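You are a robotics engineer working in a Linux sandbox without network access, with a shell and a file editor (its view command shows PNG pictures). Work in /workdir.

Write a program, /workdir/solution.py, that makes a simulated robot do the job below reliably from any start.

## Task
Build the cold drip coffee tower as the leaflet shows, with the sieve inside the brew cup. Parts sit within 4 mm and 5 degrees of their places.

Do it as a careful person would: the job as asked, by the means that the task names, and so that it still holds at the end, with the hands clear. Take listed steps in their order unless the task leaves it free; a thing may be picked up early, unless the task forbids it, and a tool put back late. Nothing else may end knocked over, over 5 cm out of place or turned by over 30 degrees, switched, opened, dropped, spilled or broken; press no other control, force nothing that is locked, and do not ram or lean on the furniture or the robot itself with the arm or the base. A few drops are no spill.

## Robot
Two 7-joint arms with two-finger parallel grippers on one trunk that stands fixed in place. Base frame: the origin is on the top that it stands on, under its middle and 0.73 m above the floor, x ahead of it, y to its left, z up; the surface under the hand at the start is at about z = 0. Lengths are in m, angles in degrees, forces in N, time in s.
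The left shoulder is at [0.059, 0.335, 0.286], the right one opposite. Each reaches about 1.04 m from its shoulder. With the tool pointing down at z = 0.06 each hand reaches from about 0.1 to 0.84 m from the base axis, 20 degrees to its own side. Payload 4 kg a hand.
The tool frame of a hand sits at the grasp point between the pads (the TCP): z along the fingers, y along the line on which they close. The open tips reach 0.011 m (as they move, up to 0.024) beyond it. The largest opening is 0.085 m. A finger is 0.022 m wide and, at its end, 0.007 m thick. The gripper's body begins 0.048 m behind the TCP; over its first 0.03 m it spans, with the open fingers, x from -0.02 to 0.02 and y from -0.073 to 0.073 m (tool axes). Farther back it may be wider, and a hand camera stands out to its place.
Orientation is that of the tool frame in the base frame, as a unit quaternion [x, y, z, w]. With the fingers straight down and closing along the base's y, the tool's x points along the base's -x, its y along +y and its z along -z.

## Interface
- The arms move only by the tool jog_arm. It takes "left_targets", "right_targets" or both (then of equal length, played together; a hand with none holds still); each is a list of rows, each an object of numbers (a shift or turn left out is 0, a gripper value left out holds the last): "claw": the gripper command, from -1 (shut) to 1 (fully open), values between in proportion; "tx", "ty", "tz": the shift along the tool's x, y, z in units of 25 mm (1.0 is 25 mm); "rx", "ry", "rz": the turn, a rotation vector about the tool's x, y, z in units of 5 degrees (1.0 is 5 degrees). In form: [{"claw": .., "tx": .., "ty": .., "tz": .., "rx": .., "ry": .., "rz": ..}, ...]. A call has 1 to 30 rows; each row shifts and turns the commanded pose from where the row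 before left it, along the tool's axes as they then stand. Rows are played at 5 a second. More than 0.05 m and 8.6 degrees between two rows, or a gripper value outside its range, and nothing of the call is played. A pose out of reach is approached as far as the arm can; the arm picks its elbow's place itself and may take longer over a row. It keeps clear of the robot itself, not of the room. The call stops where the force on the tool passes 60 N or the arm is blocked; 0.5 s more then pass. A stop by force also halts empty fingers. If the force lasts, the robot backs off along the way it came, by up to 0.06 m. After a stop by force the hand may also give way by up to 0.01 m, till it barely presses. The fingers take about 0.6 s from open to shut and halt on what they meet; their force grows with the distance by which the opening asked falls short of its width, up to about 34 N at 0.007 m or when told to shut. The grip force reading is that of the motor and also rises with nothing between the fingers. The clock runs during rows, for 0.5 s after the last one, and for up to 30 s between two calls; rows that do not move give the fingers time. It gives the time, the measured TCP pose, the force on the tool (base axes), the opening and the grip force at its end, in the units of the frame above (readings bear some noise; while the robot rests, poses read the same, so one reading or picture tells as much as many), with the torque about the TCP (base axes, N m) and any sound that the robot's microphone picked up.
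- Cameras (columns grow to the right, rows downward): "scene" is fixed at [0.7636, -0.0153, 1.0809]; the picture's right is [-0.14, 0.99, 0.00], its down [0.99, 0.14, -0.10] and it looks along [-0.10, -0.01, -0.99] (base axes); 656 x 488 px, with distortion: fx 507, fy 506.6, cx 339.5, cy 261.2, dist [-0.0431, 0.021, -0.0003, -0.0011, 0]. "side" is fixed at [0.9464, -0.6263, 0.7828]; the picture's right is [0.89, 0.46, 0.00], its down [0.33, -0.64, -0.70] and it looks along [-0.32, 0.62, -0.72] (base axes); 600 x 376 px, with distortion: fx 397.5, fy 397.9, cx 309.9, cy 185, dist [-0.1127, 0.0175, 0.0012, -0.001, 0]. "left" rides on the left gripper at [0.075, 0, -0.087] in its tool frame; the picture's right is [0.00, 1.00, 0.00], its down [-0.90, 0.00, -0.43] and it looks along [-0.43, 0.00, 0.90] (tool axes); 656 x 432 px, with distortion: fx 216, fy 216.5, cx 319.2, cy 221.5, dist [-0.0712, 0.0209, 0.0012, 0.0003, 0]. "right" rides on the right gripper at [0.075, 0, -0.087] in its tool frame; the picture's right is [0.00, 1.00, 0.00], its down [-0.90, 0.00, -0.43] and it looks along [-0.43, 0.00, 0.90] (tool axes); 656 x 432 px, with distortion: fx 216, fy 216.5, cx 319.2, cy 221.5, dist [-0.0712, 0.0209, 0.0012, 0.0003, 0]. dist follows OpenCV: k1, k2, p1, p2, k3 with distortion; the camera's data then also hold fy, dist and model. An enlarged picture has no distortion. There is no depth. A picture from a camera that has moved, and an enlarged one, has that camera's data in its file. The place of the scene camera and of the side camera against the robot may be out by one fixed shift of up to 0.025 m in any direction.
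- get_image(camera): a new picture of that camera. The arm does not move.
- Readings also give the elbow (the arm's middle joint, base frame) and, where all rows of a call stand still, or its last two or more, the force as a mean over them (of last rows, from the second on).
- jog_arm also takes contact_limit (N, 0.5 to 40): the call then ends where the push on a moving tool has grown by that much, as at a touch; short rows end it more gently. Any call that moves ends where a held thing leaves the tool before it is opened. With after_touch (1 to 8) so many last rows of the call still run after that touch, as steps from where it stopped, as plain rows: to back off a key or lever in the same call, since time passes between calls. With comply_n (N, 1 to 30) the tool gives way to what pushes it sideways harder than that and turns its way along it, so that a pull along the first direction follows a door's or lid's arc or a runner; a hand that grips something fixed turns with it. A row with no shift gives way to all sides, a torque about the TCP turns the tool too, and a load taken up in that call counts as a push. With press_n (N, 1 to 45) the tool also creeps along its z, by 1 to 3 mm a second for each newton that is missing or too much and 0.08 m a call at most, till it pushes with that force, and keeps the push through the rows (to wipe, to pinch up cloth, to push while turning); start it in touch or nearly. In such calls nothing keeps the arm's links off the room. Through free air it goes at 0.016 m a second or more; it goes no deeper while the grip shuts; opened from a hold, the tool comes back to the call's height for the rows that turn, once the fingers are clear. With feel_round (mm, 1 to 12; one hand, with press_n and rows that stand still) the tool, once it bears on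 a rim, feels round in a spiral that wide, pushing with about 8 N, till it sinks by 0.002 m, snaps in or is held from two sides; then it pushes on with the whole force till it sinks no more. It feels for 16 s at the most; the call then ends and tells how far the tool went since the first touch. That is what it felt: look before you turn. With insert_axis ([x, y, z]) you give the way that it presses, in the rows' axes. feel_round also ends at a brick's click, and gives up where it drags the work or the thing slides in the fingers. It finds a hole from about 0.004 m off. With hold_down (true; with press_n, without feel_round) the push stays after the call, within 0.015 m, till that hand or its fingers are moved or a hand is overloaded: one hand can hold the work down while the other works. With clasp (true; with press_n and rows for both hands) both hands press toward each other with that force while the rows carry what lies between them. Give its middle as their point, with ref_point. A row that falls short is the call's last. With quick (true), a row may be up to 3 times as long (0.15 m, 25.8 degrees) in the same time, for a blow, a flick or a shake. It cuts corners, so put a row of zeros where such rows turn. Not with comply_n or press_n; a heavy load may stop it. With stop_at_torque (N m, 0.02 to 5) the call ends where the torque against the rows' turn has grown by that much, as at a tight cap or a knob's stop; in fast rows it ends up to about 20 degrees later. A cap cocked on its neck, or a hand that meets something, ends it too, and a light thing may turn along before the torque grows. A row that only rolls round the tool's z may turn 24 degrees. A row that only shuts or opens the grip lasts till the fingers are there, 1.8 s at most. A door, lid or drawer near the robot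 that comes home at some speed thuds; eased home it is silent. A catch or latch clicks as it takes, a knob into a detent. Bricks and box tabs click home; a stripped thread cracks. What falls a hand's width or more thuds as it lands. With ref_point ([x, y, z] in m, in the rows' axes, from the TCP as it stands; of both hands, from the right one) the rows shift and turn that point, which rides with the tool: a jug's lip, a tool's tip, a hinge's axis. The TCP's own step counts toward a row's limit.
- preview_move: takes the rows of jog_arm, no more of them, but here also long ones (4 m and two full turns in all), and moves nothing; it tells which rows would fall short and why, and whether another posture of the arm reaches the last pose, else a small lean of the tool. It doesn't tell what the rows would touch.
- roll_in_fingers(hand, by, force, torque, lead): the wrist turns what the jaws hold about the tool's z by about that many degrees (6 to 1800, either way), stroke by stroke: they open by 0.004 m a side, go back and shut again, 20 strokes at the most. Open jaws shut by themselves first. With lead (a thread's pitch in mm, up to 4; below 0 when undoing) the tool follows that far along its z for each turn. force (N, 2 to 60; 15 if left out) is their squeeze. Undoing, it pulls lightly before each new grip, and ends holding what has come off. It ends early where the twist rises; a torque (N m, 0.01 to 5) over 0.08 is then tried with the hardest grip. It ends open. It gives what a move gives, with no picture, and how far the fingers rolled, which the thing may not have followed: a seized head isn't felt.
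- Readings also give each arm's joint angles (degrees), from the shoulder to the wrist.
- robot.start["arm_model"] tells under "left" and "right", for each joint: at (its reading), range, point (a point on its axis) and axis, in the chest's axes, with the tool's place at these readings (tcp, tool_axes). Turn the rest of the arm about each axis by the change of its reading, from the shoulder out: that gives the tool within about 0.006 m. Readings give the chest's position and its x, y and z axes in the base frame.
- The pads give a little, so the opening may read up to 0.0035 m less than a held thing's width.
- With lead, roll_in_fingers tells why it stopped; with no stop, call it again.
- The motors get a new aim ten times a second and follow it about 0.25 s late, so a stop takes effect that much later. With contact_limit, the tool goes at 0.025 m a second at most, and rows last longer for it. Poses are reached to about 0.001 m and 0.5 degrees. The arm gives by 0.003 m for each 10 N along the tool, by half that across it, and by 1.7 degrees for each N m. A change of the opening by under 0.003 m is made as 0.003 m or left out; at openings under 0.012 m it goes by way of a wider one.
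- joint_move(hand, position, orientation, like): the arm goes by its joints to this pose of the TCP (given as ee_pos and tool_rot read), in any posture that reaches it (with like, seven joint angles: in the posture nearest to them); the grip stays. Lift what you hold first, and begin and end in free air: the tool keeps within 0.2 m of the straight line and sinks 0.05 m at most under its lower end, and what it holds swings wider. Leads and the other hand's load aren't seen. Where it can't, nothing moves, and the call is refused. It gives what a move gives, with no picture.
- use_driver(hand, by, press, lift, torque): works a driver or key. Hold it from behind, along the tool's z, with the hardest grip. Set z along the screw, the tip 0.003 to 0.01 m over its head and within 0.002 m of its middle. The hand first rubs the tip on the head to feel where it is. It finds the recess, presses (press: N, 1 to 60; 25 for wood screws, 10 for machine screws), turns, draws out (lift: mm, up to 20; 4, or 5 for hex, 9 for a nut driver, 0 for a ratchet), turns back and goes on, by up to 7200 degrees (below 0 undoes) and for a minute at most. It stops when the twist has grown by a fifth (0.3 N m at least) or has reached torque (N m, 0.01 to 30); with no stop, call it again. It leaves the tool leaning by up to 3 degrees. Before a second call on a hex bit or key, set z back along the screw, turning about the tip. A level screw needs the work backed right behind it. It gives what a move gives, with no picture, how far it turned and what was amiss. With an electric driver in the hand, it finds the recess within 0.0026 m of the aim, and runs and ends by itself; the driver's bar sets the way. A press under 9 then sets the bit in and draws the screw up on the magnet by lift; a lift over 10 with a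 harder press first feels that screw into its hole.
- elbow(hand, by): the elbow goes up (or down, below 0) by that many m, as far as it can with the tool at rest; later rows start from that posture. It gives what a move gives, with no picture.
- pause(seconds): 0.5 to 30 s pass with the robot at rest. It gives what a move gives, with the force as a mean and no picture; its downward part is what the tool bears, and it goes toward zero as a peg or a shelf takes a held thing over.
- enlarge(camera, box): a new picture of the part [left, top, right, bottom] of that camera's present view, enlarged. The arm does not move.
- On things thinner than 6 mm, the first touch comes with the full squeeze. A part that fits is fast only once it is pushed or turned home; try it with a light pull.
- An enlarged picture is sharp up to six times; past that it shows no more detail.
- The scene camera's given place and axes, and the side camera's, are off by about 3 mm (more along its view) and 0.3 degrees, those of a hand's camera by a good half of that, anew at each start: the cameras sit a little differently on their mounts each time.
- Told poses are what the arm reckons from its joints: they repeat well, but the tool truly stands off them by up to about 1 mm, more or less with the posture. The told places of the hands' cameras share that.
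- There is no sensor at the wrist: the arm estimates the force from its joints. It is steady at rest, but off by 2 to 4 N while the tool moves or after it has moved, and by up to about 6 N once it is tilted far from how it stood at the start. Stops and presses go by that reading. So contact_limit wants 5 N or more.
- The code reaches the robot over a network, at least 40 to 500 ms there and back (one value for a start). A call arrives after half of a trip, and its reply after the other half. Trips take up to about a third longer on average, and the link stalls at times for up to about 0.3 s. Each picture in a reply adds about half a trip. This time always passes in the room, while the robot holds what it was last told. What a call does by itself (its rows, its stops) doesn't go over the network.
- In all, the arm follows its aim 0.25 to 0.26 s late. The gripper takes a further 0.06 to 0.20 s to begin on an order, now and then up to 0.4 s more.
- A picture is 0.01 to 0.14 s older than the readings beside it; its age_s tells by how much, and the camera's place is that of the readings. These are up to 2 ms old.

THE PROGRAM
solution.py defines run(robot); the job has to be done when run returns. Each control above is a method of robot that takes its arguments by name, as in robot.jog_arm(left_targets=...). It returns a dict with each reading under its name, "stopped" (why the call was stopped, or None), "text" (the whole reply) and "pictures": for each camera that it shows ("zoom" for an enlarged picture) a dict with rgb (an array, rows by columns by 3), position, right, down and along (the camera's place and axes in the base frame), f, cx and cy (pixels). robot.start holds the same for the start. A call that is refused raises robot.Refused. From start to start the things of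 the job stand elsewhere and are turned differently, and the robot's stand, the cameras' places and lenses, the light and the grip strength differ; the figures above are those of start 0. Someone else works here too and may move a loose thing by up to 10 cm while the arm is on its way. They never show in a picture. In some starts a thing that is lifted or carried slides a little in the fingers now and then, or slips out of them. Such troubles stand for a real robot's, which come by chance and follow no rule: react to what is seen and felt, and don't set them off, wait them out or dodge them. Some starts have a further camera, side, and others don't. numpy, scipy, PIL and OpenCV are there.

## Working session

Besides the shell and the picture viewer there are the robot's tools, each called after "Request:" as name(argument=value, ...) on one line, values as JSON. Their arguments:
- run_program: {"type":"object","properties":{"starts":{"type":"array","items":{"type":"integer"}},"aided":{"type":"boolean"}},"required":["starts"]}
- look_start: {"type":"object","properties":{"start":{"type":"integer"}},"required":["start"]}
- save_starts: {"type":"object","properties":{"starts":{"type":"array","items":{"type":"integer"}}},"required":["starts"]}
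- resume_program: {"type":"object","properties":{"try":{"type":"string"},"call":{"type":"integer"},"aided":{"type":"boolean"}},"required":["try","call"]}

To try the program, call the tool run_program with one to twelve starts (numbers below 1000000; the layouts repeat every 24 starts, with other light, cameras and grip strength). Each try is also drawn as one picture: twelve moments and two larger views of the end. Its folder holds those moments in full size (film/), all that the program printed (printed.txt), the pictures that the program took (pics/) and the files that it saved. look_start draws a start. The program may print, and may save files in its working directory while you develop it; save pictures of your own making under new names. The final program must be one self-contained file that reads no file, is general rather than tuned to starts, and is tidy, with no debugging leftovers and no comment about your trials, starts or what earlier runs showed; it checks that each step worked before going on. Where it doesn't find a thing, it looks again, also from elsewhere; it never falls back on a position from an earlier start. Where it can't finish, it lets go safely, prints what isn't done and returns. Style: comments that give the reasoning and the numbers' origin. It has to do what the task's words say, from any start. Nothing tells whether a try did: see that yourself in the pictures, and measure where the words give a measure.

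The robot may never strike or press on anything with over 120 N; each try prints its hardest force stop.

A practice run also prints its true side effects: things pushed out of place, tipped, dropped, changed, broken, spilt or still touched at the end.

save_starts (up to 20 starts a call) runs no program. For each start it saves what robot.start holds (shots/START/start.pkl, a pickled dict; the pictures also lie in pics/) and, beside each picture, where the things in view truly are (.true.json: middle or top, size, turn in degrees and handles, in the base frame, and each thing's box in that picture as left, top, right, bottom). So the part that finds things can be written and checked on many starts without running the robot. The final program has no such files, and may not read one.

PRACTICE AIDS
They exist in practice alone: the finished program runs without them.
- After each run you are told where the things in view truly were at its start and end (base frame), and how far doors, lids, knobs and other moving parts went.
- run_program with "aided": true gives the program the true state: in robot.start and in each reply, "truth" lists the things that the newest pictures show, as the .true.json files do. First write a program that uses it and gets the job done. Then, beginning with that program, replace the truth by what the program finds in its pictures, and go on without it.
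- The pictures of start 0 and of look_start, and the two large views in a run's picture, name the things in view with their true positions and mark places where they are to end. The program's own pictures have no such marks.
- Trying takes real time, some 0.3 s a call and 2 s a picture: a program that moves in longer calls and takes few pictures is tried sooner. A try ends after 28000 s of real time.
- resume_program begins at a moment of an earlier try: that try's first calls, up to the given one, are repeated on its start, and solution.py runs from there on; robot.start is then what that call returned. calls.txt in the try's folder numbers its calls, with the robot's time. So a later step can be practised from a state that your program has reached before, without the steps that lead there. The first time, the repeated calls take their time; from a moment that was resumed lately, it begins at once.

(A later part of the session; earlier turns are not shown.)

```bash
cd /workdir && cat src/f_plan.py
```

```text
# ---------------------------------------------------------------- planning

HOVER = 90 * MM  # how far back along its axis the hand looks at a part, before a grip and after one
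ARRIVAL = 30 * MM  # a part arrives this high over its mouth, in case it has slid down in the fingers
FINGER = 10 * MM  # about the radius of the shut fingertips, which measure 15 by 22 mm
STRIDE = 4 * MM  # of a push


class Place:
    """Where a part goes: at an offset from the thing that bears it (figures in mm).

    entry: how far it travels from the mouth to its seat. drop: how far above the seat the fingers must let go.
    """

    def __init__(self, support, offset, entry, drop=0):
        self.support, self.offset = support, Pose(np.multiply(offset, MM))
        self.entry, self.drop = entry * MM, drop * MM
        self.release = (2 if drop else 4) * MM  # each finger opens by this much; less where there is no room

    @property
    def pose(self):
        return self.support.pose * self.offset


class Grasp:
    """The tool's pose in a part's frame, the width held, the room beside each open finger, and how poor a hold it is."""

    def __init__(self, pose, width, slack, cost):
        self.pose, self.width, self.slack, self.cost = pose, width, slack, cost


@functools.cache
def grasps(shape):
    """Every way to hold the shape across its axis, the best first. A ring is held by its rim, between two holes."""
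    found = []
    for rank, (width, z0, z1) in enumerate(shape.grips):
        end = fingertip(width)
        stretch = np.outer(np.arange(z0 + 0.25 * MM, z1, 0.5 * MM), UP)
        heights = z1 + np.r_[np.arange(12, -18, -1.5), np.arange(-18, (z0 - z1) / MM, -12)] * MM
        mounts = [Pose(np.zeros(3))]
        tilts = [0] + [sign * tilt for tilt in (8, 15, 22, 30, 45, 60, 75, 90, 105, 120, 135) for sign in (1, -1)]
        if shape.holes:
            rim = Pose(around(6)[1] * (shape.radius - width / 2), turn(-30 * DEG * UP))
            mounts, tilts = [rim, rim * spins(2)[1]], [0]
        for tilt, lying in itertools.product(tilts, (False, True)):
            R, options, kept = turn((0, tilt * DEG, 0)) @ DOWN, [], []
            offs = np.array((0, 4, 7, 10, 13) if abs(tilt) > 20 else (0,)) * MM
            if lying:  # on a thin part that lies on the mat, the corner of the pad has to stay 3 mm over the mat
                corner = np.abs(R[0]) @ (11, 0, 15) * MM
                offs = [corner - max(width / 2 - 3 * MM, 3 * MM)] if abs(tilt) >= 30 and width < 30 * MM else []
            # The pad's working face is 18 mm wide and reaches from 2 to 30 mm behind the tip; off draws it back.
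            for height, off in itertools.product(heights, offs):
                pose = Pose((np.sign(tilt) * off, 0, height) - R[:, 2] * (end - 15 * MM), R)
                x, _, z = pose.local(stretch).T
                contact = np.sum((np.abs(x) < 9 * MM) & (z < end - 2 * MM) & (z > end - 30 * MM)) * 0.5 * MM
                if contact >= 3.5 * MM and shape.gap((mounts[0] * pose).at(hand_skin(width + 6 * MM))).min() >= 2 * MM:
                    shallow = np.clip(height - 13 * MM - z0 + shape.deeper, 0, shape.deeper) if abs(tilt) < 20 else 0
                    options.append((abs(tilt) / 18 + 5 * (1 - contact / min(z1 - z0, 28 * MM)) + off / (10 * MM)
                                    + shallow / (4 * MM) + (z1 - height) / (60 * MM) + 3 * rank, pose))
            for cost, pose in sorted(options, key=lambda option: option[0]):
                if all(norm(pose.p - other) > (1 + min(abs(tilt) / 8, 3) + cost / 3 * bool(tilt)) * MM for other in kept):
                    kept.append(pose.p)
                    found += [Grasp(mount * pose, width, slack * MM, cost + extra)
                              for mount in mounts for slack, extra in ((8, 0), (4, 1.5))]
    return sorted(found, key=lambda grasp: grasp.cost)


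def pushed(thing, obstacles, starts, ways):
    """For each start of a fingertip: the thing's twists on the mat, stride by stride, as the tip goes 0.13 m along its way.

    Points of the plane are complex numbers here, and the fingertip and the obstacles are discs. The thing gives way to
    them by the least move that it can. Where it jams, its twist is NaN.
    """
    outline, starts, ways = (points @ (1, 1j, 0) for points in (thing.silhouette - thing.middle, starts - thing.middle, ways))
    radii = np.array([FINGER] + [obstacle.shape.radius for obstacle in obstacles])
    discs = np.tile([0j] + [(obstacle.middle - thing.middle) @ (1, 1j, 0) for obstacle in obstacles], (len(starts), 1))
    each, shift, spin, twists = np.arange(len(starts)), 0 * starts, np.zeros(len(starts)), []
    for travel in np.arange(STRIDE, 0.135, STRIDE):
        discs[:, 0] = starts + ways * travel
        for _ in range(8):  # the deepest overlap is undone, over and over
            levers = np.outer(np.exp(1j * spin), outline)
            offs = (levers + shift[:, None])[..., None] - discs[:, None]
            point, disc = np.divmod((radii - np.abs(offs)).reshape(len(each), -1).argmax(1), len(radii))
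            off = offs[each, point, disc]
            depth, normal = np.maximum(radii[disc] - np.abs(off), 0), off / np.abs(off)
            lever = np.imag(levers[each, point].conj() * normal)
            force = depth / (1 + lever ** 2 / outline.var())
            shift, spin = shift + force * normal, spin + force * lever / outline.var()
        twists.append(np.c_[shift.real, shift.imag, np.zeros((len(each), 3)), np.where(depth < MM, spin, np.nan)])
    return np.swapaxes(twists, 0, 1)


class Planner:
    """Chooses hands, grasps and ways. Costs are in no unit: 1 is about as bad as a grasp tilted by 18 degrees."""

    def __init__(self, table, arms):
        self.table, self.arms = table, arms
        self.random = np.random.default_rng(0)
        self.whim = 0.0  # grows with each failure, so that the same choice is not made again

    def other(self, arm):
        return self.arms[1 - self.arms.index(arm)]

    def easiest(self, arm, tools, ways, skin, thing, ample, limit):
        """The cost and index of the best of the tool poses, each of which must also be good when shifted by the ways.

        With no limit to the cost, a choice made earlier is being checked; it may then use up the margins that it left.
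        """
        least, bearable, limit = (0, 1.25, np.inf) if limit is None else (1.5 * MM, 1, limit)
        ways = np.array([np.broadcast_to(way, tools.p.shape) for way in ways])
        strains = np.max([arm.strain(tools.shifted(way)) for way in ways], 0)
        costs = 3 * strains ** 2 + 0.1 * np.abs(arm.posture(tools)[3]) + self.whim * self.random.random(len(strains))
        order = np.argsort(costs)
        order = order[(strains[order] <= bearable) & (costs[order] < limit)]
        order = order[tools[order].at(skin)[..., 2].min(-1) > self.table.level + least]
        if len(order):  # a sample of the points rules most of them out quickly
            order = order[self.table.clearance(tools[order].at(skin[::11]), [thing]) > least]
        best = None
        for index in order:
            if costs[index] >= limit - 0.1:
                break
            gap = self.table.clearance(arm.cloud(tools[index].shifted(ways[:, index]), skin), [thing]).min()
            cost = costs[index] + 3 * max(0, 1 - gap / ample) ** 2
            if gap > least and cost < limit:
                limit, best = cost, index
        return (np.inf, None) if best is None else (limit, best)

    def taking(self, arm, thing, grasp, turns, limit=None):
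        tools = thing.pose * turns * grasp.pose
        ways = [np.zeros(3), -tools.axis * HOVER / 2, -tools.axis * HOVER, UP * 60 * MM]
        return self.easiest(arm, tools, ways, hand_skin(grasp.width + 2 * grasp.slack), thing, 10 * MM, limit)

    def setting(self, arm, thing, held, width, place, limit=None):
        """The cost and the tool's pose for letting go there, with the tool at the pose held in the part's frame."""
        tools = place.pose.shifted(UP * place.drop) * spins(thing.shape.turns) * held
        ways = [np.zeros(3), -tools.axis * HOVER, UP * (place.entry - place.drop + ARRIVAL)]
        skin = np.r_[hand_skin(width), hand_skin(width + 2 * place.release)]
        cost, index = self.easiest(arm, tools, ways, skin, thing, 4 * MM, limit)
        return cost, None if index is None else tools[index]

    def choose(self, things, place):
        """The arm, the thing, the grasp and its turn that suit both the taking and the setting down; None if none do."""
        best, limit = None, np.inf
        turns = spins(things[0].shape.turns)
        for grasp in grasps(things[0].shape):
            if grasp.cost > limit - 0.3:
                break
            for arm, thing in itertools.product(self.arms, things):
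                beyond = max(arm.side * (self.table.foot - thing.middle)[1], 0)  # the arm would lie across the tower
                cost = grasp.cost + 0.5 * beyond + 30 * beyond ** 2 + 0.3 + self.whim * self.random.random()
                taking, index = self.taking(arm, thing, grasp, turns, limit - cost)
                if index is not None:
                    cost += taking
                    cost += self.setting(arm, thing, grasp.pose, grasp.width, place, limit - cost)[0]
                    if cost < limit:
                        limit, best = cost, (arm, thing, grasp, turns[index:index + 1])
        return best

    def pushes(self, thing):
        """Pushes on the thing from all round: the cost of where each leaves it, and the fingertip's start and shift."""
        table, outline, lines = self.table, thing.silhouette, []
        for heading, aside in itertools.product(frame_on(UP, thing.pose.axis) @ spins(16).R, np.arange(-6, 7) * 12 * MM):
            along, across, _ = Pose(thing.middle, heading).local(outline).T
            met = along[np.abs(across - aside) < FINGER / 2]
            if len(met):
                lines.append((thing.middle + heading @ (met.min() - FINGER - 6 * MM, aside, 0), heading[:, 0]))
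        # The base and the fixtures turn it aside, unless it lies over them. It must keep off what could be pushed along.
        fixed = [other for other in (table.tower[0], *table.fixtures)
                 if -4 * MM < norm((outline - other.middle)[:, :2]).min() - other.shape.radius < 0.13]
        least = min(table.clearance(thing.skin, [thing, *fixed]), MM)
        for (start, way), track in zip(lines, pushed(thing, fixed, *np.swapaxes(lines, 0, 1))):
            for strides in range(6, len(track) + 1, 3):
                twist = track[strides - 1]
                if np.isnan(track[:strides]).any() or norm(twist - track[strides - 4]) < 2 * MM:  # jammed, or left behind
                    break
                there = thing.twisted(twist, thing.middle)
                if table.clearance(there.skin, [thing, *fixed]) < least:
                    break
                cramped = max(30 * MM - table.clearance(there.skin, [thing]), 0)
                # The more it turns, the less sure it is where it ends.
                cost = 40 * table.awkwardness(there.middle) + 100 * cramped + abs(twist[5]) + 2 / strides
                yield cost + self.whim * self.random.random(), start, way * STRIDE * strides

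    def shoving(self, thing):
        """The arm, and two poses between which its shut fingers push the thing into the open; None if there is no way."""
        skin, best, limit = hand_skin(0), None, np.inf
        tips = skin[skin[:, 2] > fingertip(0) - MM]
        leans = turn(np.concatenate([lean * DEG * around(12) for lean in (10, 25, 40, 55)]))
        for cost, start, push in sorted(self.pushes(thing), key=lambda option: option[0]):
            if cost >= limit:
                break
            R = (leans[:, None] @ frame_on(UP, push) @ spins(4).R @ DOWN).reshape(-1, 3, 3)
            tools = Pose(start - R[..., 2] * fingertip(0), R)
            tools = tools.shifted(np.outer(self.table.level + 1.6 * MM - tools.at(tips)[..., 2].min(1), UP))
            tools = tools[thing.gap(tools.at(skin)).min(1) > 2 * MM]
            ways = [share * push - back * tools.axis for share in (0, 0.5, 1) for back in (0, HOVER)]
            for arm in self.arms if len(tools.p) else ():
                effort, index = self.easiest(arm, tools, ways, skin, thing, 10 * MM, limit - cost)
                if index is not None:
                    limit, best = cost + effort, (arm, tools[index], tools[index].shifted(push))
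        return best

    def way_out(self, arm):
        """Poses that take a part just gripped clear: a lift or, where a ring overhangs it, a pull out from under that."""
        def cost(stops):
            legs = [arm.line(a, b, 8 * MM)[1:] for a, b in zip([arm.pose, *stops], stops)]
            gap = self.table.clearance(np.concatenate([arm.cloud(leg, arm.skin) for leg in legs]), [arm.load]).min()
            return norm(stops[1].p - arm.pose.p) - 30 * min(gap, 6 * MM) + max(arm.strain(stops[1]) - 1, 0)

        offs = (arm.load.skin - self.table.foot) * (1, 1, 0)
        roofed = any(part.shape is RING and part.middle[2] > arm.load.middle[2] + 20 * MM for part in self.table.tower)
        if not roofed or norm(offs).min() > RING.radius + 6 * MM:
            return [arm.pose.shifted(UP * 35 * MM)]  # out of the deepest fixture, which is 30 mm
        pulls = [way * (RING.radius + 15 * MM - np.min(offs @ way)) for way in around(24)]
        lifts = [arm.pose.shifted(UP * lift * MM) for lift in (12, 24, 35)]
        return min(([lift, lift.shifted(pull)] for lift in lifts for pull in pulls if norm(pull) < 0.15), key=cost)

    def route(self, arm, goal):
        """Poses to pass on the way to the goal: up, across and down, with a way round at either end if need be."""
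        start, skin, without, hand = arm.pose, arm.skin, [arm.load], self.other(arm).hand
        low, high = sorted((start, goal), key=lambda pose: pose.p[2])
        options = []
        for level in low.p[2] + np.arange(0, 0.36, 0.02):
            top = max(level, high.p[2])
            options.append([low.raised_to(level), high.raised_to(top)])
            if level < top - 0.03:
                vias = [*high.shifted(0.17 * around(8)), *Pose(low.p + 0.12 * around(8), low.R).shifted(UP * (top - low.p[2]))]
                options += [[low.raised_to(level), via.raised_to(level), via, high] for via in vias]
        if low is goal:
            options = [stops[::-1] for stops in options]
        # What slips out of a low hand falls less far, so height costs as well as length.
        costs = [norm(np.diff([pose.p for pose in (start, *stops, goal)], axis=0)).sum() + 0.03 * len(stops)
                 + 0.5 * min(pose.p[2] for pose in stops) for stops in options]
        bearable = max(1.3, arm.strain(start) + 0.05, arm.strain(goal) + 0.05)
        ample = 22 * MM if arm.load else 35 * MM
        at_start = self.table.clearance(arm.cloud(start, skin), without)
        best, limit = None, np.inf
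        for index in np.argsort(costs):
            if costs[index] >= limit:
                break
            stops = options[index] + [goal]
            up, *across, down = [arm.line(a, b, 25 * MM) for a, b in zip([start, *stops], stops)]
            if max(arm.strain(leg).max() for leg in (*across, down)) > bearable:
                continue
            clouds = np.concatenate([arm.cloud(leg, skin) for leg in across])
            gap = min(self.table.clearance(clouds, without, hand).min(), clouds[..., 2].min() - self.table.level)
            cost = costs[index] + 20 * max(0, ample - gap)
            if gap > 4 * MM and cost < limit and self.table.clearance(arm.cloud(down, skin), without).min() > 1 * MM:
                # A tight way up is the last resort, but it is the only way for a part that is still in its hole.
                cost += self.table.clearance(arm.cloud(up, skin), without).min() < min(3 * MM, at_start - 0.5 * MM)
                if cost < limit:
                    best, limit = stops, cost
        if best is None:
            raise Trouble(f"the {arm.name} arm has no clear way to {np.round(goal.p, 3)}")
        return best

    def vantage(self, arm, centre, eyes, costs):
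        """The easiest tool pose that puts the camera at one of the eyes, each with a cost of its own, facing centre."""
        ahead, across = arm.mount.axis, arm.mount.R[:, 0]
        sights = [frame_on(ahead + aside * across).T for aside in (0, -0.5, 0.5)]
        rolls = spins(12).R
        R = np.array([frame_on(centre - eye) @ rolls @ sight for eye in eyes for sight in sights]).reshape(-1, 3, 3)
        tools = Pose(np.repeat(eyes, 36, 0) - R @ arm.mount.p, R)
        strains = arm.strain(tools)
        costs = (np.repeat(costs, 36) + 2 * strains ** 2 + 0.6 * angle(tools.axis, -UP) ** 2
                 + 0.15 * norm(turn_between(arm.pose.R, R)))
        for index in np.argsort(costs):
            cloud = arm.cloud(tools[index], arm.skin)
            gap = self.table.clearance(cloud, [arm.load], self.other(arm).hand)
            if strains[index] < 1 and min(gap, cloud[:, 2].min() - self.table.level) > 45 * MM:
                return tools[index]
        raise Trouble(f"the {arm.name} arm has no place to look from")

    @staticmethod
    def side_eyes(arm, centre):
        """Places on the arm's own side from which to look across at the centre, with the fingers well away from it."""
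        return np.array([centre + 0.37 * (np.cos(rise) * around(1, arm.side * bearing)[0] + np.sin(rise) * UP)
                         for rise in np.array((20, 30, 42)) * DEG for bearing in np.arange(45, 136, 15) * DEG])

    def watch_pose(self, arm, place):
        """Where the other hand sees the held part and what bears it, along the closing line, about which a part swings."""
        watcher, thing = self.other(arm), arm.load
        mouth = place.pose.p + UP * place.entry
        seated = Thing(thing.shape, thing.pose.shifted(place.pose.p - thing.pose.p))
        points = np.r_[seated.skin, thing.skin]
        eyes = self.side_eyes(watcher, mouth)
        seen = np.array([in_sight(points, eye, [*self.table.things(thing), arm.hand]).mean() for eye in eyes])
        along = np.abs(unit(eyes - mouth) @ arm.pose.R[:, 1])
        costs = 3 * (1 - seen) + 2 * (1 - along) + 2 * self.whim * self.random.random(len(eyes))
        return self.vantage(watcher, (mouth + thing.middle) / 2, eyes, costs)
```

```bash
cd /workdir && sed -n 1,330p src/g_job.py
```

```text
# ---------------------------------------------------------------- the job

# The leaflet's steps: the part, the step whose part bears it (0 is the base), and the figures of its Place.
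# Only the fingers' last 6 mm are thin enough to open in the cup, so the sieve is let go half way down the cup's bore.
STEPS = {1: (CARAFE, 0, (0, 0, 20), 5),
         **{2 + post: (LONG_POST, 0, PITCH / MM * way + (0, 0, 6), 14) for post, way in enumerate(around(3))},
         5: (RING, 0, (0, 0, 136), 22),
         6: (CUP, 5, (0, 0, -23), 32),
         7: (SIEVE, 6, (0, 0, 4.5), 55.5, 28.5),
         8: (DISH, 6, (0, 0, 53), 7),
         **{9 + post: (SHORT_POST, 2 + post, (0, 0, 139), 13) for post in range(3)},
         12: (RING, 0, (0, 0, 230), 14),
         13: (RESERVOIR, 12, (0, 0, -20), 29),
         14: (LID, 13, (0, 0, 97), 7),
         15: (ROD, 14, (0, 0, -62), 81)}
TRIES = 14  # for each step
SEARCHES = 6  # in a row that find nothing; each covers the whole mat, so by then the part has left it


class Job:
    def __init__(self, robot):
        readings = dict(robot.start)
        self.setbacks = (Trouble, robot.Refused, ValueError)  # the last from a fit that has nothing to go on
        self.arms = [Arm(robot, name, readings) for name in HANDS]
        self.scene = Camera(robot, "scene")
        self.table = Table()
        self.plan = Planner(self.table, self.arms)
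        self.origin = None  # where the part in hand was taken from
        self.failures = 0  # at the present step
        self.searches = 0  # in vain, since a part was last found

    # ---- moving

    def go(self, arm, goal, within=6 * MM):
        arm.raise_elbow()
        *stops, goal = self.plan.route(arm, goal)
        stride = 28 * MM if arm.load else 45 * MM
        for stop in stops:
            if min(norm(stop.p - arm.pose.p) + 0.1 * norm(turn_between(stop.R, arm.pose.R)), norm(stop.p - goal.p)) > 3 * MM:
                arm.move(stop, stride, max(within, 6 * MM))
                arm.raise_elbow()
        arm.move(goal, stride, within)
        arm.raise_elbow()

    @staticmethod
    def parking(arm):
        """High beside the arm's own end of the mat, where it hides nothing from the scene camera."""
        return Pose((0.42, arm.side * 0.52, 0.34), turn(UP * arm.side * 150 * DEG) @ DOWN)

    def park(self, arm):
        goal = self.parking(arm)
        if arm.load:
            goal = Pose(goal.p, arm.pose.R)
        if norm(arm.pose.p - goal.p) > 30 * MM:
            self.go(arm, goal, 25 * MM)
        if not arm.load:
            arm.unwind(goal)

    def face(self, arm, centre):
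        """Goes to where the hand's camera looks across at that point of the tower from the arm's own side."""
        eyes = self.plan.side_eyes(arm, centre + UP * 50 * MM)
        self.go(arm, self.plan.vantage(arm, centre, eyes, 8 * eyes[:, 2]), 25 * MM)

    # ---- finding things

    def scene_views(self, margin):
        """Enlarged pictures along the mat, which overlap by more than a ring's width."""
        low, high = self.table.mat
        reach = (high[0] - low[0]) / 2 + margin + 70 * MM
        middles = np.linspace(low[1] + 0.1 - margin, high[1] - 0.1 + margin, 2 + int((high[1] - low[1]) / 0.3))
        return [self.scene.look(camera_pose(self.scene.lens), ((low[0] + high[0]) / 2, y, low[2]) + reach * around(12),
                                [arm.hand for arm in self.arms]) for y in middles]

    def measure_mat(self, view):
        self.scene.mat, points = find_mat(view)
        self.table.mat = np.percentile(points, (0.5, 99.5), axis=0)

    def learn_hand(self, arm, base):
        """Looks at the base with the hand turned four ways, which parts the camera's error from the base's place."""
        # Nothing as laid out stands higher than 0.17 m.
        over = Pose(base.pose.p * (1, 1, 0) + UP * 0.22, DOWN)
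        turns = over * spins(24)
        views = []
        for roll, pitch in ((-135, 0), (-45, 12), (45, 0), (135, -12)):
            tool = turns[np.argmin(np.abs(arm.posture(turns)[3] + arm.side * roll * DEG))]
            if not views:
                arm.move(tool.raised_to(0.3))
            arm.move(tool.twisted(np.r_[0, 0, 0, tool.R[:, 1] * pitch * DEG], base.middle))
            if not views:
                wide = arm.look(base.surroundings(70 * MM))
                arm.camera.mat = find_mat(wide)[0]
                base, _ = locate([wide], base, (), spans((45, 45, 0)), leeway(base, (2, 2, 2), 0, 3), True)
            views.append(arm.look(base.surroundings(10 * MM)))
        base = Thing(BASE, Pose(base.pose.p, frame_on(UP, base.pose.R[:, 0])).raised_to(MAT))
        base = calibrate(views, base, leeway(base, (5, 5, 2), 0, 3))
        arm.move(arm.pose.raised_to(0.3))
        arm.move(self.parking(arm), within=25 * MM)
        if min(agreement([view], [base], ()) for view in views) < LIKELY:
            raise Trouble("the base is not where it was seen")
        return base

    def get_ready(self):
        """Finds the base, ties the three cameras together on it, and finds the parts."""
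        for arm in self.arms:
            arm.move(arm.pose.raised_to(max(arm.pose.p[2], 0.34)), within=25 * MM)
            arm.unwind(self.parking(arm))
            arm.move(self.parking(arm), within=25 * MM)
        for camera in (self.scene, *(arm.camera for arm in self.arms)):
            camera.offset, camera.error = np.zeros(3), np.zeros(6)
        whole = self.scene.look(camera_pose(self.scene.lens))
        self.measure_mat(whole)
        views = self.scene_views(0)
        seen = self.table.find_standing(BASE, views, LIKELY)
        if not seen:
            raise Trouble("the base is not in sight")
        left = self.learn_hand(self.arms[0], Thing(BASE, seen.pose.raised_to(MAT)))
        right = self.learn_hand(self.arms[1], left)
        if norm(left.pose.p - right.pose.p) > 8 * MM:
            raise Trouble("the base has been moved")
        base = Thing(BASE, Pose((left.pose.p + right.pose.p) / 2, frame_on(UP, left.pose.R[:, 0] + right.pose.R[:, 0])))
        for camera, own in ((self.arms[0].camera, left), (self.arms[1].camera, right), (self.scene, seen)):
            camera.offset = base.pose.p - own.pose.p
        self.table.begin(base)
        self.measure_mat(whole)
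        self.table.gather(views)

    def survey(self):
        """Checks the tower and the loose parts from above, and searches for any part that is missing."""
        table = self.table
        for arm in self.arms:
            self.park(arm)
        views, whole = self.scene_views(STRAY), self.scene.look(camera_pose(self.scene.lens))
        for thing in table.confirm(views, [thing for thing in table.loose if all(arm.load is not thing for arm in self.arms)]):
            table.lose(thing)
        view = best_view(views, table.tower[0].middle)
        if agreement([view], table.tower, table.loose) < LIKELY:
            moved = spun([view], search([view], table.tower, (), spans((110, 110, 0))), ())
            if agreement([view], moved, table.loose) > LIKELY:
                table.move_tower(moved, True)
        for shape in table.missing():
            if not self.dropped_in(shape):
                self.seek(shape, views, whole)
        if not table.missing():
            table.remember(whole)

    def dropped_in(self, shape):
        """A part that was lost over its place may have dropped right into it. Tells whether it is found there."""
        table, step = self.table, self.steps_left()[0]
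        place = self.place(step)
        if STEPS[step][0] is not shape or norm((table.lost.get(shape, UP) - place.pose.p)[:2]) > 50 * MM:
            return False
        thing = Thing(shape, place.pose)
        for arm in self.arms:
            self.face(arm, thing.middle)
        table.loose.append(thing)
        try:
            self.check(min(self.arms, key=lambda arm: bool(arm.load)), thing, place)
            table.seat(step, thing)
        except Askew:
            pass  # it stays a loose part, and is taken out again
        except Trouble:
            table.loose.remove(thing)
            return False
        return True

    def outlooks(self, shape, views, whole):
        """Views, and places in them, to seek a part in: where the scene has changed, then all along the mat by hand."""
        table = self.table
        places = [*table.places(STRAY), *table.deck + 40 * MM * around(4)]
        table.changes = table.changes_in(whole)
        yield views, places
        table.changes = None
        low, high = table.mat
        stations = [np.array([(low[0] + high[0]) / 2, y, table.level]) for y in np.linspace(low[1] + 0.05, high[1] - 0.05, 5)]
        for centre in sorted(stations, key=lambda centre: norm(centre - table.lost.get(shape, table.foot))):
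            arm = self.free_arm(centre)
            self.go(arm, self.plan.vantage(arm, centre, centre + 0.42 * UP + 0.12 * around(8), np.zeros(8)), 25 * MM)
            yield [arm.look(centre + 0.3 * around(12))], [place for place in places if abs(place[1] - centre[1]) < 0.16]

    def seek(self, shape, views, whole):
        """Looks for a missing part. A match counts only once a hand has seen it from close by and from two sides."""
        for outlook in self.outlooks(shape, views, whole):
            tried = []
            for thing, value in self.table.find(shape, *outlook, fallen=True):
                if value > LIKELY and len(tried) < 3 and not any(map(thing.matches, tried)):
                    tried.append(Thing(shape, thing.pose))
                    self.table.loose.append(thing)
                    if self.verify(thing):
                        return
                    self.table.loose.remove(thing)

    def audit(self):
        """Looks at the whole tower from either side, and strikes off the parts that are no longer in it."""
        table, views = self.table, []
        skin = np.concatenate([thing.skin for thing in table.tower])
        centre = (skin.min(0) + skin.max(0)) / 2
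        for arm in self.arms:
            if not arm.load:
                self.park(self.plan.other(arm))
                self.face(arm, centre)
                views.append(arm.look(skin))
        self.register(views, 0)
        fallen = []
        for thing in table.tower[:0:-1]:
            others = table.things(thing)
            if sum(len(view.marks([thing], others, 5)[0]) for view in views) < 40:  # the sieve, for one, is hidden
                continue
            # Shade takes the colour out of steel and china, so clear edges count by themselves.
            found, value = locate(views, thing, others, spans((2, 2, 0)), leeway(thing, (1, 1, 1), 1), count=1)
            if value < 0.55 and likeness(views, found, others) < SEATED:
                table.lose(thing)
                fallen.append(thing)
            elif thing.shape is RING:  # all that is under it is caged in by its posts
                break
        if any(thing.shape is RING for thing in fallen):
            table.fixtures += fallen  # they may still hang about there, so the hands keep off
            raise Hopeless("the tower has come apart")
        if fallen:
            raise Trouble("parts have come off the tower")

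    # ---- taking

    def inspect(self, arm, thing, hover):
        """Measures the thing from two sides, ending at that pose of the tool. Tells how like its shape it looks."""
        table, shape = self.table, thing.shape
        asides = hover.shifted(70 * MM * around(8) + 20 * MM * UP)
        eyes = (asides * arm.mount).p
        parallax = angle(eyes - thing.middle, (hover * arm.mount).p - thing.middle)
        hidden = [1 - in_sight(thing.skin, eye, [Hand(pose, arm.opening), *table.things(thing)]).mean()
                  for eye, pose in zip(eyes, asides)]
        costs = (np.maximum(arm.strain(asides) - 0.5, 0) * 2 + hidden - parallax
                 + np.maximum(1 - table.clearance(arm.cloud(asides, arm.skin)) / (25 * MM), 0) * 2)
        self.go(arm, asides[np.argmin(costs)])
        frame = thing.surroundings(20 * MM if thing.upright else 40 * MM)  # a lying part may be the other way round
        views = [arm.look(frame)]
        self.go(arm, hover)
        views.append(arm.look(frame))
        others = table.things(thing)
        if thing.upright:
            found, _ = locate(views, thing, others, leeway(thing, (12, 12, 10), 0, 4), leeway(thing, (2, 2, 2), 1, 2))
        else:
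            # From above, a tilt is seen only roughly, so the search starts wide, led by the colours, and closes in.
            found = thing
            for shift, lean in ((20, 35), (10, 15), (4, 6)):
                coarse, fine = leeway(found, (shift, shift, shift), lean, 6), leeway(found, (2, 2, 2), 4, 2)
                found = right_way_round(views, locate(views, found, others, coarse, fine, shift > 4)[0], others)
            # At rest it most likely lies flat or stands, and a round part looks much the same upside down.
            least, level = agreement(views, [found], others) - 0.05, table.level_under(found.middle)
            for rest in [Thing(shape, shape.resting(found.middle, axis, level)) for axis in (shape.lying(found.pose.axis), UP)]:
                rest, value = locate(views, rest, others, spans((5, 5, 0), (0, 0, 4)), spans((2, 2, 0), (0, 0, 2)))
                if value > least:
                    found, least = rest, value
        values = [likeness([view], found, others) for view in views]
        if min(values) < LIKELY or not table.has_room(found, thing):
            table.mirages.append(thing)
            raise Lost(thing, "is not where it was seen")
        thing.pose = found.pose
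        return np.mean(values)

    def free_arm(self, point):
        """The arm on that side, unless it holds something. The other one is taken out of its way."""
        arm = min(self.arms, key=lambda arm: (bool(arm.load), -arm.side * point[1]))
        self.park(self.plan.other(arm))
        return arm

    def verify(self, thing):
        """Measures the thing from close by. Tells whether it is surely there."""
        arm = self.free_arm(thing.middle)
        eyes = thing.middle + np.concatenate([height * UP + 0.06 * around(8) for height in (0.24, 0.32, 0.4)])
        try:
            return self.inspect(arm, thing, self.plan.vantage(arm, thing.middle, eyes, 5 * eyes[:, 2])) > SURE
        except Upset:
            raise
        except Trouble:
            return False

    def check_neighbours(self, arm, thing):
        near = [other for other in self.table.loose if other is not thing and norm(other.middle - thing.middle) < 0.19]
        if near and self.failures < 3:
            for other in self.table.confirm([arm.look(np.concatenate([other.surroundings(15 * MM) for other in near]))], near):
                raise Lost(other, "has been moved")

    def take(self, choice, place):
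        """Grips the chosen part and lifts it clear. The choice is made anew where a closer look speaks against it."""
        for _ in range(3):
            arm, thing, grasp, spin = choice
            self.park(self.plan.other(arm))
            arm.grip(grasp.width + 2 * grasp.slack)
            planned = (thing.pose * spin * grasp.pose)[0]
            self.inspect(arm, thing, planned.shifted(-planned.axis * HOVER))
            self.check_neighbours(arm, thing)
            tool = (thing.pose * spin * grasp.pose)[0]
            if norm(turn_between(tool.R, planned.R)) < 10 * DEG and self.plan.taking(arm, thing, grasp, spin)[1] is not None:
                break
            choice = self.plan.choose([thing], place)
            if choice is None:
                raise Trouble(f"there is no way to take the {thing.shape.name}")
        else:
            raise Trouble(f"the {thing.shape.name} looks different each time")
        back = tool.shifted(-tool.axis * HOVER)
        if norm(back.p - arm.pose.p) > 5 * MM:
            arm.move(back)
        arm.move(tool.shifted(-tool.axis * 50 * MM), 15 * MM, 0.8 * MM)
        view = arm.look(thing.surroundings(10 * MM))
        if locate([view], thing, self.table.things(thing), spans((2, 2, 0)), spans((1, 1, 1)), count=1)[1] < LIKELY:
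            arm.move(back, 15 * MM)
            raise Lost(thing, "has just been moved")
        if arm.feel(tool, 4.5 * MM) > 3 * MM:
            arm.move(back, 15 * MM)
            raise Trouble(f"the hand met something on its way to the {thing.shape.name}")
        arm.move(tool, within=1 * MM)
        arm.grip(0)
        if abs(arm.opening - grasp.width) > 4.5 * MM:
            arm.grip(grasp.width + 2 * grasp.slack)
            arm.move(back, 15 * MM)
            self.table.mirages.append(thing)
            raise Lost(thing, "was not between the fingers")
        self.origin = arm.pinched(thing).pose
        arm.load, arm.in_hand, arm.held_width = thing, arm.pose.inverse() * self.origin, arm.opening
        for stop in self.plan.way_out(arm):
            arm.move(stop, 7 * MM)
        return arm

    # ---- setting down

    def register(self, views, least=LIKELY):
        """Lines the views up on the tower, so that a part is measured against it and not against the arms.

        What the views agree on is taken to be a move of the tower itself, which is returned.
        """
```

```bash
cd /workdir && sed -n 331,640p src/g_job.py
```

```text
        tower, others = self.table.tower, self.table.things(*self.table.tower)
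        about = tower[0].middle
        found, _ = locate_together(views, tower, others, spans((5, 5, 0)), leeway(tower[0], (1, 1, 1), 0, 0.3), count=1)
        found = [Thing(thing.shape, thing.pose.raised_to(known.pose.p[2])) for thing, known in zip(found, tower)]
        for view in views:
            # A hand that is tilted far may be half a degree off its told pose, which makes 3 mm at the tower.
            across = spans((4, 4, 0), R=view.pose.R)
            seen, _ = locate_together([view], found, others, across, spans((0.7, 0.7, 1)), count=1, trust=0.08)
            view.shift = found[0].middle - seen[0].middle
        if agreement(views, found, others) < least:
            raise Upset("the tower is not where it was seen")
        moved = found[0].middle - about
        self.table.move_tower(found, norm(moved) > 3.5 * MM or all(thing.shape is not RING for thing in tower))
        return moved

    def sight(self, arm, thing, place, shift, lean):
        """Measures the part with both hands' cameras; it may be so far out (mm, degrees). Tells whether it was seen."""
        table = self.table
        anchors = table.tower if place.support in table.tower else []
        near = np.concatenate([thing.surroundings(shift * MM)] + [anchor.skin for anchor in anchors])
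        near = near[(norm(near - place.pose.p - UP * place.entry) < 0.09) | (np.arange(len(near)) < len(thing.skin))]
        views = [one.look(near, [self.plan.other(one).hand]) for one in (arm, self.plan.other(arm))]
        moved = self.register(views) if anchors else 0
        if arm.load:
            # Between the pads a part can slide and swing, but hardly move across them. A ring's rim has more play.
            guess, ring = arm.pinched(thing), lean / 3 if thing.shape.holes else 0
            coarse = spans((shift, 2, shift), (ring, lean, ring), arm.pose.R)
            fine = spans((1.5, 1, 1.5), (2, 2, 2) if ring else (0.7, 2, 0.7), arm.pose.R)
        else:
            guess = Thing(thing.shape, thing.pose.shifted(moved))
            coarse, fine = leeway(guess, (shift, shift, shift), lean), leeway(guess, (1.5, 1.5, 1.5), 2, 2)
        # Little shows of a part that is down in its place, and that little fits many poses nearly as well.
        trust = 0.15 if norm(thing.pose.p - place.pose.p) < place.drop + 4 * MM else 0.04
        found, value = locate(views, guess, table.things(thing), coarse, fine, trust=trust)
        seen = value > LIKELY if arm.load else likeness(views, found, table.things(thing)) > SEATED
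        if seen:
            thing.pose = found.pose
            if arm.load:
                arm.in_hand = arm.pose.inverse() * thing.pose
        return seen

    @staticmethod
    def seat(thing, place):
        """The thing's pose at the place, turned about its axis as little as it may be."""
        seat = place.pose
        R = turn(swing(thing.pose.axis, seat.axis)) @ thing.pose.R
        if thing.shape.holes:
            R = seat.R @ turn(UP * 120 * DEG * np.round(turn_between(seat.R, R)[2] / (120 * DEG)))
        return Pose(seat.p, R)

    def miss(self, thing, place, lift):
        """How far any point of the thing is from where it would be so high over its seat."""
        return norm(thing.skin - self.seat(thing, place).shifted(UP * lift).at(thing.shape.skin)).max()

    def aim(self, arm, place, lift):
        return self.seat(arm.load, place).shifted(UP * lift) * arm.in_hand.inverse()

    def insert(self, arm, place, dither):
        """Lines the held part up just over its mouth and lowers it in. Tells whether it has got down to its seat."""
        thing, over = arm.load, place.entry + 6 * MM
        for _ in range(4):
            arm.move(self.aim(arm, place, over), 8 * MM, 1 * MM)
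            if not self.sight(arm, thing, place, 6, 5) and not self.sight(arm, thing, place, 22, 14):
                return False
            if self.miss(thing, place, over) < 2.5 * MM:
                break
        else:
            return False
        arm.move(self.aim(arm, place, over - 2 * MM).shifted(dither), within=0.6 * MM)
        left = arm.feel(self.aim(arm, place, place.drop).shifted(dither), 2 * MM)
        if self.sight(arm, thing, place, 5, 5):
            left = max(thing.middle[2] - place.pose.p[2] - place.drop - thing.shape.height / 2,
                       self.miss(thing, place, place.drop) - 2 * MM)
        return left < 3 * MM

    def let_go(self, arm, release):
        arm.load = None
        arm.grip(arm.held_width + 2 * release)
        arm.move(arm.pose.shifted(-arm.pose.axis * 25 * MM), 6 * MM)
        arm.move(arm.pose.shifted(-arm.pose.axis * (HOVER - 25 * MM)), 20 * MM)

    def goal(self, arm, place):
        """The tool's pose for letting go at the place. A part that cannot get there as it is held is put back."""
        thing = arm.load
        _, tool = self.plan.setting(arm, thing, arm.in_hand.inverse(), round(arm.held_width, 3), place)
        if tool is None:
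            self.put_back(arm)
            raise Trouble(f"the {thing.shape.name} was held badly")
        return tool

    def put(self, arm, place):
        """Sets the held part in its place, lets go and checks that it sits there."""
        thing, watcher = arm.load, self.plan.other(arm)
        tool = self.goal(arm, place)
        self.park(watcher)
        self.go(arm, tool.shifted(UP * (place.entry - place.drop + ARRIVAL)))
        self.go(watcher, self.plan.watch_pose(arm, place), 25 * MM)
        watcher.grip(WIDEST)
        # The later attempts are to the side by about a joint's play and chamfer, in case the pictures mislead.
        for dither in (np.zeros(3), np.zeros(3), *(1.2 * MM * around(3))):
            if not self.sight(arm, thing, place, 22, 14):
                raise Trouble(f"the {thing.shape.name} is not seen in the hand")
            if self.insert(arm, place, dither):
                break
            arm.move(arm.pose.shifted(UP * (place.pose.p[2] + place.entry + 15 * MM - thing.pose.p[2])), 6 * MM)
        else:
            raise Upset(f"the {thing.shape.name} does not go in")
        # The play of the joints would add up from storey to storey, so a part is eased toward the base's own axis.
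        off = (self.table.foot - thing.middle) * (1, 1, 0)
        if 0.6 * MM < norm(off) < 6 * MM:
            arm.move(arm.pose.shifted(unit(off) * min(norm(off), 2 * MM)))
        self.let_go(arm, place.release)
        self.check(arm, thing, place)

    def check(self, arm, thing, place):
        """Makes sure that the part sits in its place. The cup hides the sieve from all but a view from above."""
        seat = self.seat(thing, place)
        for attempt in range(3):
            thing.pose = seat
            if attempt:
                eyes = thing.middle + 0.3 * UP + 0.05 * attempt * around(8)
                self.go(arm, self.plan.vantage(arm, thing.middle, eyes, np.zeros(8)), 25 * MM)
            seen = self.sight(arm, thing, place, 4, 3) or self.sight(arm, thing, place, 12, 15)
            if seen and self.miss(thing, place, 0) < 3.5 * MM:
                # Of the measured pose only the play to the side is kept; the rest follows from what bears the part.
                thing.pose = Pose(np.r_[thing.middle[:2], place.pose.p[2]], place.pose.R)
                return
        raise Askew(f"the {thing.shape.name} does not sit right") if seen else Lost(thing, "is not in its place")

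    def set_down(self, arm, tool):
        """Lowers the held part till it is borne, at about that pose of the tool. If that is in a hole, it feels round."""
        self.go(arm, tool.shifted(UP * 45 * MM))
        for dither in (np.zeros(3), *(3 * MM * around(6)), np.zeros(3)):
            arm.move(arm.pose.raised_to(tool.p[2] + 45 * MM), 8 * MM)
            arm.move(tool.shifted(dither + UP * 40 * MM), within=1 * MM)
            if arm.feel(tool.shifted(dither), 4 * MM) < 6 * MM:
                break
        self.let_go(arm, 4 * MM)

    def put_back(self, arm):
        """Sets the held part down where it was taken from or, if there is no way there, on a free spot as it is held."""
        try:
            self.set_down(arm, self.origin * arm.in_hand.inverse())
        except Trouble as trouble:
            spot = arm.load and not isinstance(trouble, Upset) and self.free_spot(arm.load, arm.load.pose.axis)
            if not spot:
                raise
            self.set_down(arm, arm.pose.shifted(spot.pose.p - arm.load.pose.p))

    # ---- the steps

    def holder(self):
        return next((arm for arm in self.arms if arm.load), None)

    def free_spot(self, thing, axis, shun=None):
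        """The roomiest place nearby, within easy reach and not by the part to shun, for the thing to rest with that axis."""
        low, high = self.table.mat
        resting = Thing(thing.shape, thing.shape.resting(thing.middle, axis, self.table.level))
        shifts = lattice(spans((200, 200, 0)), 20 * MM, 0)[:, :3]
        first, last = resting.box(10 * MM)
        shifts = shifts[np.all((first + shifts > low)[:, :2] & (last + shifts < high)[:, :2], 1)]
        room, there = self.table.clearance(shifts[:, None] + resting.skin, [thing]), thing.middle + shifts
        apart = np.minimum(norm(there - shun.middle), 0.2) if shun else 0
        best = np.argmax(np.minimum(room, 30 * MM) - 0.05 * norm(shifts) - 0.1 * self.table.awkwardness(there) + 0.2 * apart)
        spot = Thing(thing.shape, resting.pose.shifted(shifts[best]))
        return Place(spot, (0, 0, 0), 0) if room[best] > 4 * MM else None

    def set_aside(self, thing, onward=None, shun=None):
        """Sets the thing on a free spot from which it can be taken to the onward place. Tells whether there was a way."""
        pose = thing.pose
        # It is to stand, or else to lie with its top toward the robot.
        axes = [UP] * int(thing.shape.stands) + [thing.shape.lying(way) for way in around(8)[[4, 3, 5, 2, 6]]]
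        if thing.shape is SIEVE:  # too low to be stood up from the side, but its disc rights it from a lean of 45 degrees
            axes[1:] = unit(UP + around(8))
        for spot in filter(None, (self.free_spot(thing, axis, shun) for axis in axes)):
            thing.pose = settled = Pose(spot.pose.p).raised_to(self.table.level) if spot.pose.axis[2] > 0.5 else spot.pose
            suits = not onward or self.plan.choose([thing], onward)
            thing.pose = pose
            choice = suits and self.plan.choose([thing], spot)
            if choice:
                arm = self.take(choice, spot)
                self.set_down(arm, self.goal(arm, spot))
                thing.pose = settled
                return True
        return False

    def make_room(self, thing):
        """Sets aside the closest of the loose parts that hem the thing in. Tells whether it has."""
        gaps = {other: other.gap(thing.skin).min() for other in self.table.loose if other is not thing}
        return any(self.set_aside(other, shun=thing) for other in sorted(gaps, key=gaps.get) if gaps[other] < 45 * MM)

    def shove(self, thing):
        """Pushes a part that no grasp gets at into the open."""
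        plan = not self.table.on_deck(thing.middle) and self.plan.shoving(thing)
        if plan:
            arm, start, end = plan
            self.park(self.plan.other(arm))
            arm.grip(0)
            self.go(arm, start.shifted(-start.axis * HOVER))
            arm.move(start.shifted(-start.axis * 40 * MM), 15 * MM, 1 * MM)
            if arm.feel(start, 4 * MM) < 3 * MM:
                arm.feel(end, 4 * MM)
            arm.move(arm.pose.shifted(-arm.pose.axis * HOVER), 10 * MM)
            raise Lost(thing, "had to be pushed into the open")

    def bring(self, shape, place):
        """Brings a part of that shape to the place. If no one grasp suits both ends, it only makes it ready for that."""
        arm = self.holder()
        if arm and (arm.load.shape is not shape or self.failures % 3 == 0):
            self.put_back(arm)
        if not self.holder():
            things = [thing for thing in self.table.loose if thing.shape is shape]
            self.searches = 0 if things else self.searches + 1
            if not things:
                raise (Trouble if self.searches < SEARCHES else Hopeless)(f"no {shape.name} is found")
            choice = self.plan.choose(things, place)
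            if not choice:
                if not self.verify(things[0]):
                    raise Lost(things[0], "is not where it was seen")
                choice = self.plan.choose(things, place)
            if not choice:
                # The neighbours are left where they are till a push has been given its chance.
                if not self.set_aside(things[0], place) and not (self.failures > 1 and self.make_room(things[0])):
                    self.shove(things[0])
                raise Trouble(f"the {shape.name} could not be taken as it lay")
            arm = self.take(choice, place)
        thing = arm.load
        self.put(arm, place)
        return thing

    def pick_up_reservoir(self):
        """A reservoir that is off its stand leans on other parts or may topple into the tower, so it is seen to first."""
        table, stand = self.table, self.table.stand
        for thing in [thing for thing in table.loose if thing.shape is RESERVOIR]:
            down = not thing.upright or any(arm.load is thing for arm in self.arms)
            off = stand and (down or norm(thing.pose.p - stand.pose.p) > STAND.radius)
            if off and (self.verify(stand) or down):
                stand.pose = Pose(stand.pose.p).raised_to(table.level)
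                self.bring(RESERVOIR, Place(stand, (0, 0, 1), 16))
                self.survey()
            elif down and len(table.tower) == 1 and not self.failures:
                self.set_aside(thing, Place(table.tower[0], (0, 0, 210), 29))
                self.survey()

    def steps_left(self):
        return [step for step in STEPS if step not in self.table.seated]

    def place(self, step):
        _, support, *figures = STEPS[step]
        return Place(self.table.seated[support], *figures)

    def next_step(self):
        step = self.steps_left()[0]
        if step <= 5 and self.failures < TRIES - 3:  # before the first ring roofs it in
            self.pick_up_reservoir()
        self.table.seat(step, self.bring(STEPS[step][0], self.place(step)))

    def build(self):
        """Takes stock and does the next step, over and over; so after any trouble it goes on from what it finds."""
        upset = False
        for _ in range(len(STEPS) * TRIES):
            try:
                if not self.table.tower:
                    self.get_ready()
                self.survey()
                if upset or not self.steps_left():
                    self.audit()
                if not self.steps_left():
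                    return
                self.next_step()
                upset, self.failures = False, 0
            except self.setbacks as trouble:
                print(f"Trouble: {trouble}.")
                if isinstance(trouble, Lost):
                    self.table.lose(trouble.thing)
                upset, self.failures = isinstance(trouble, Upset), self.failures + 1
                if self.failures == TRIES or isinstance(trouble, Hopeless):
                    return
            self.plan.whim = 0.7 * np.clip(self.failures - 1, 0, 4)

    def lower(self, arm):
        """Lowers the held part right where it is, till something bears it."""
        arm.feel(arm.pose.shifted(UP * (self.table.level - arm.load.skin[:, 2].min())), 4 * MM)
        self.let_go(arm, 4 * MM)

    def finish(self):
        """Lets go of what is still held, takes the hands clear and tells what is not done."""
        for action, arm in itertools.product((self.put_back, self.lower, self.park), self.arms):
            try:
                if self.table.tower and (arm.load or action == self.park):
                    action(arm)
            except self.setbacks as trouble:
                print(f"Trouble: {trouble}.")
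        undone = [STEPS[step][0].name for step in self.steps_left()]
        print("Not in place: " + ", ".join(undone) + "." if undone else "The tower is built.")


def run(robot):
    job = Job(robot)
    try:
        job.build()
    finally:
        job.finish()
```

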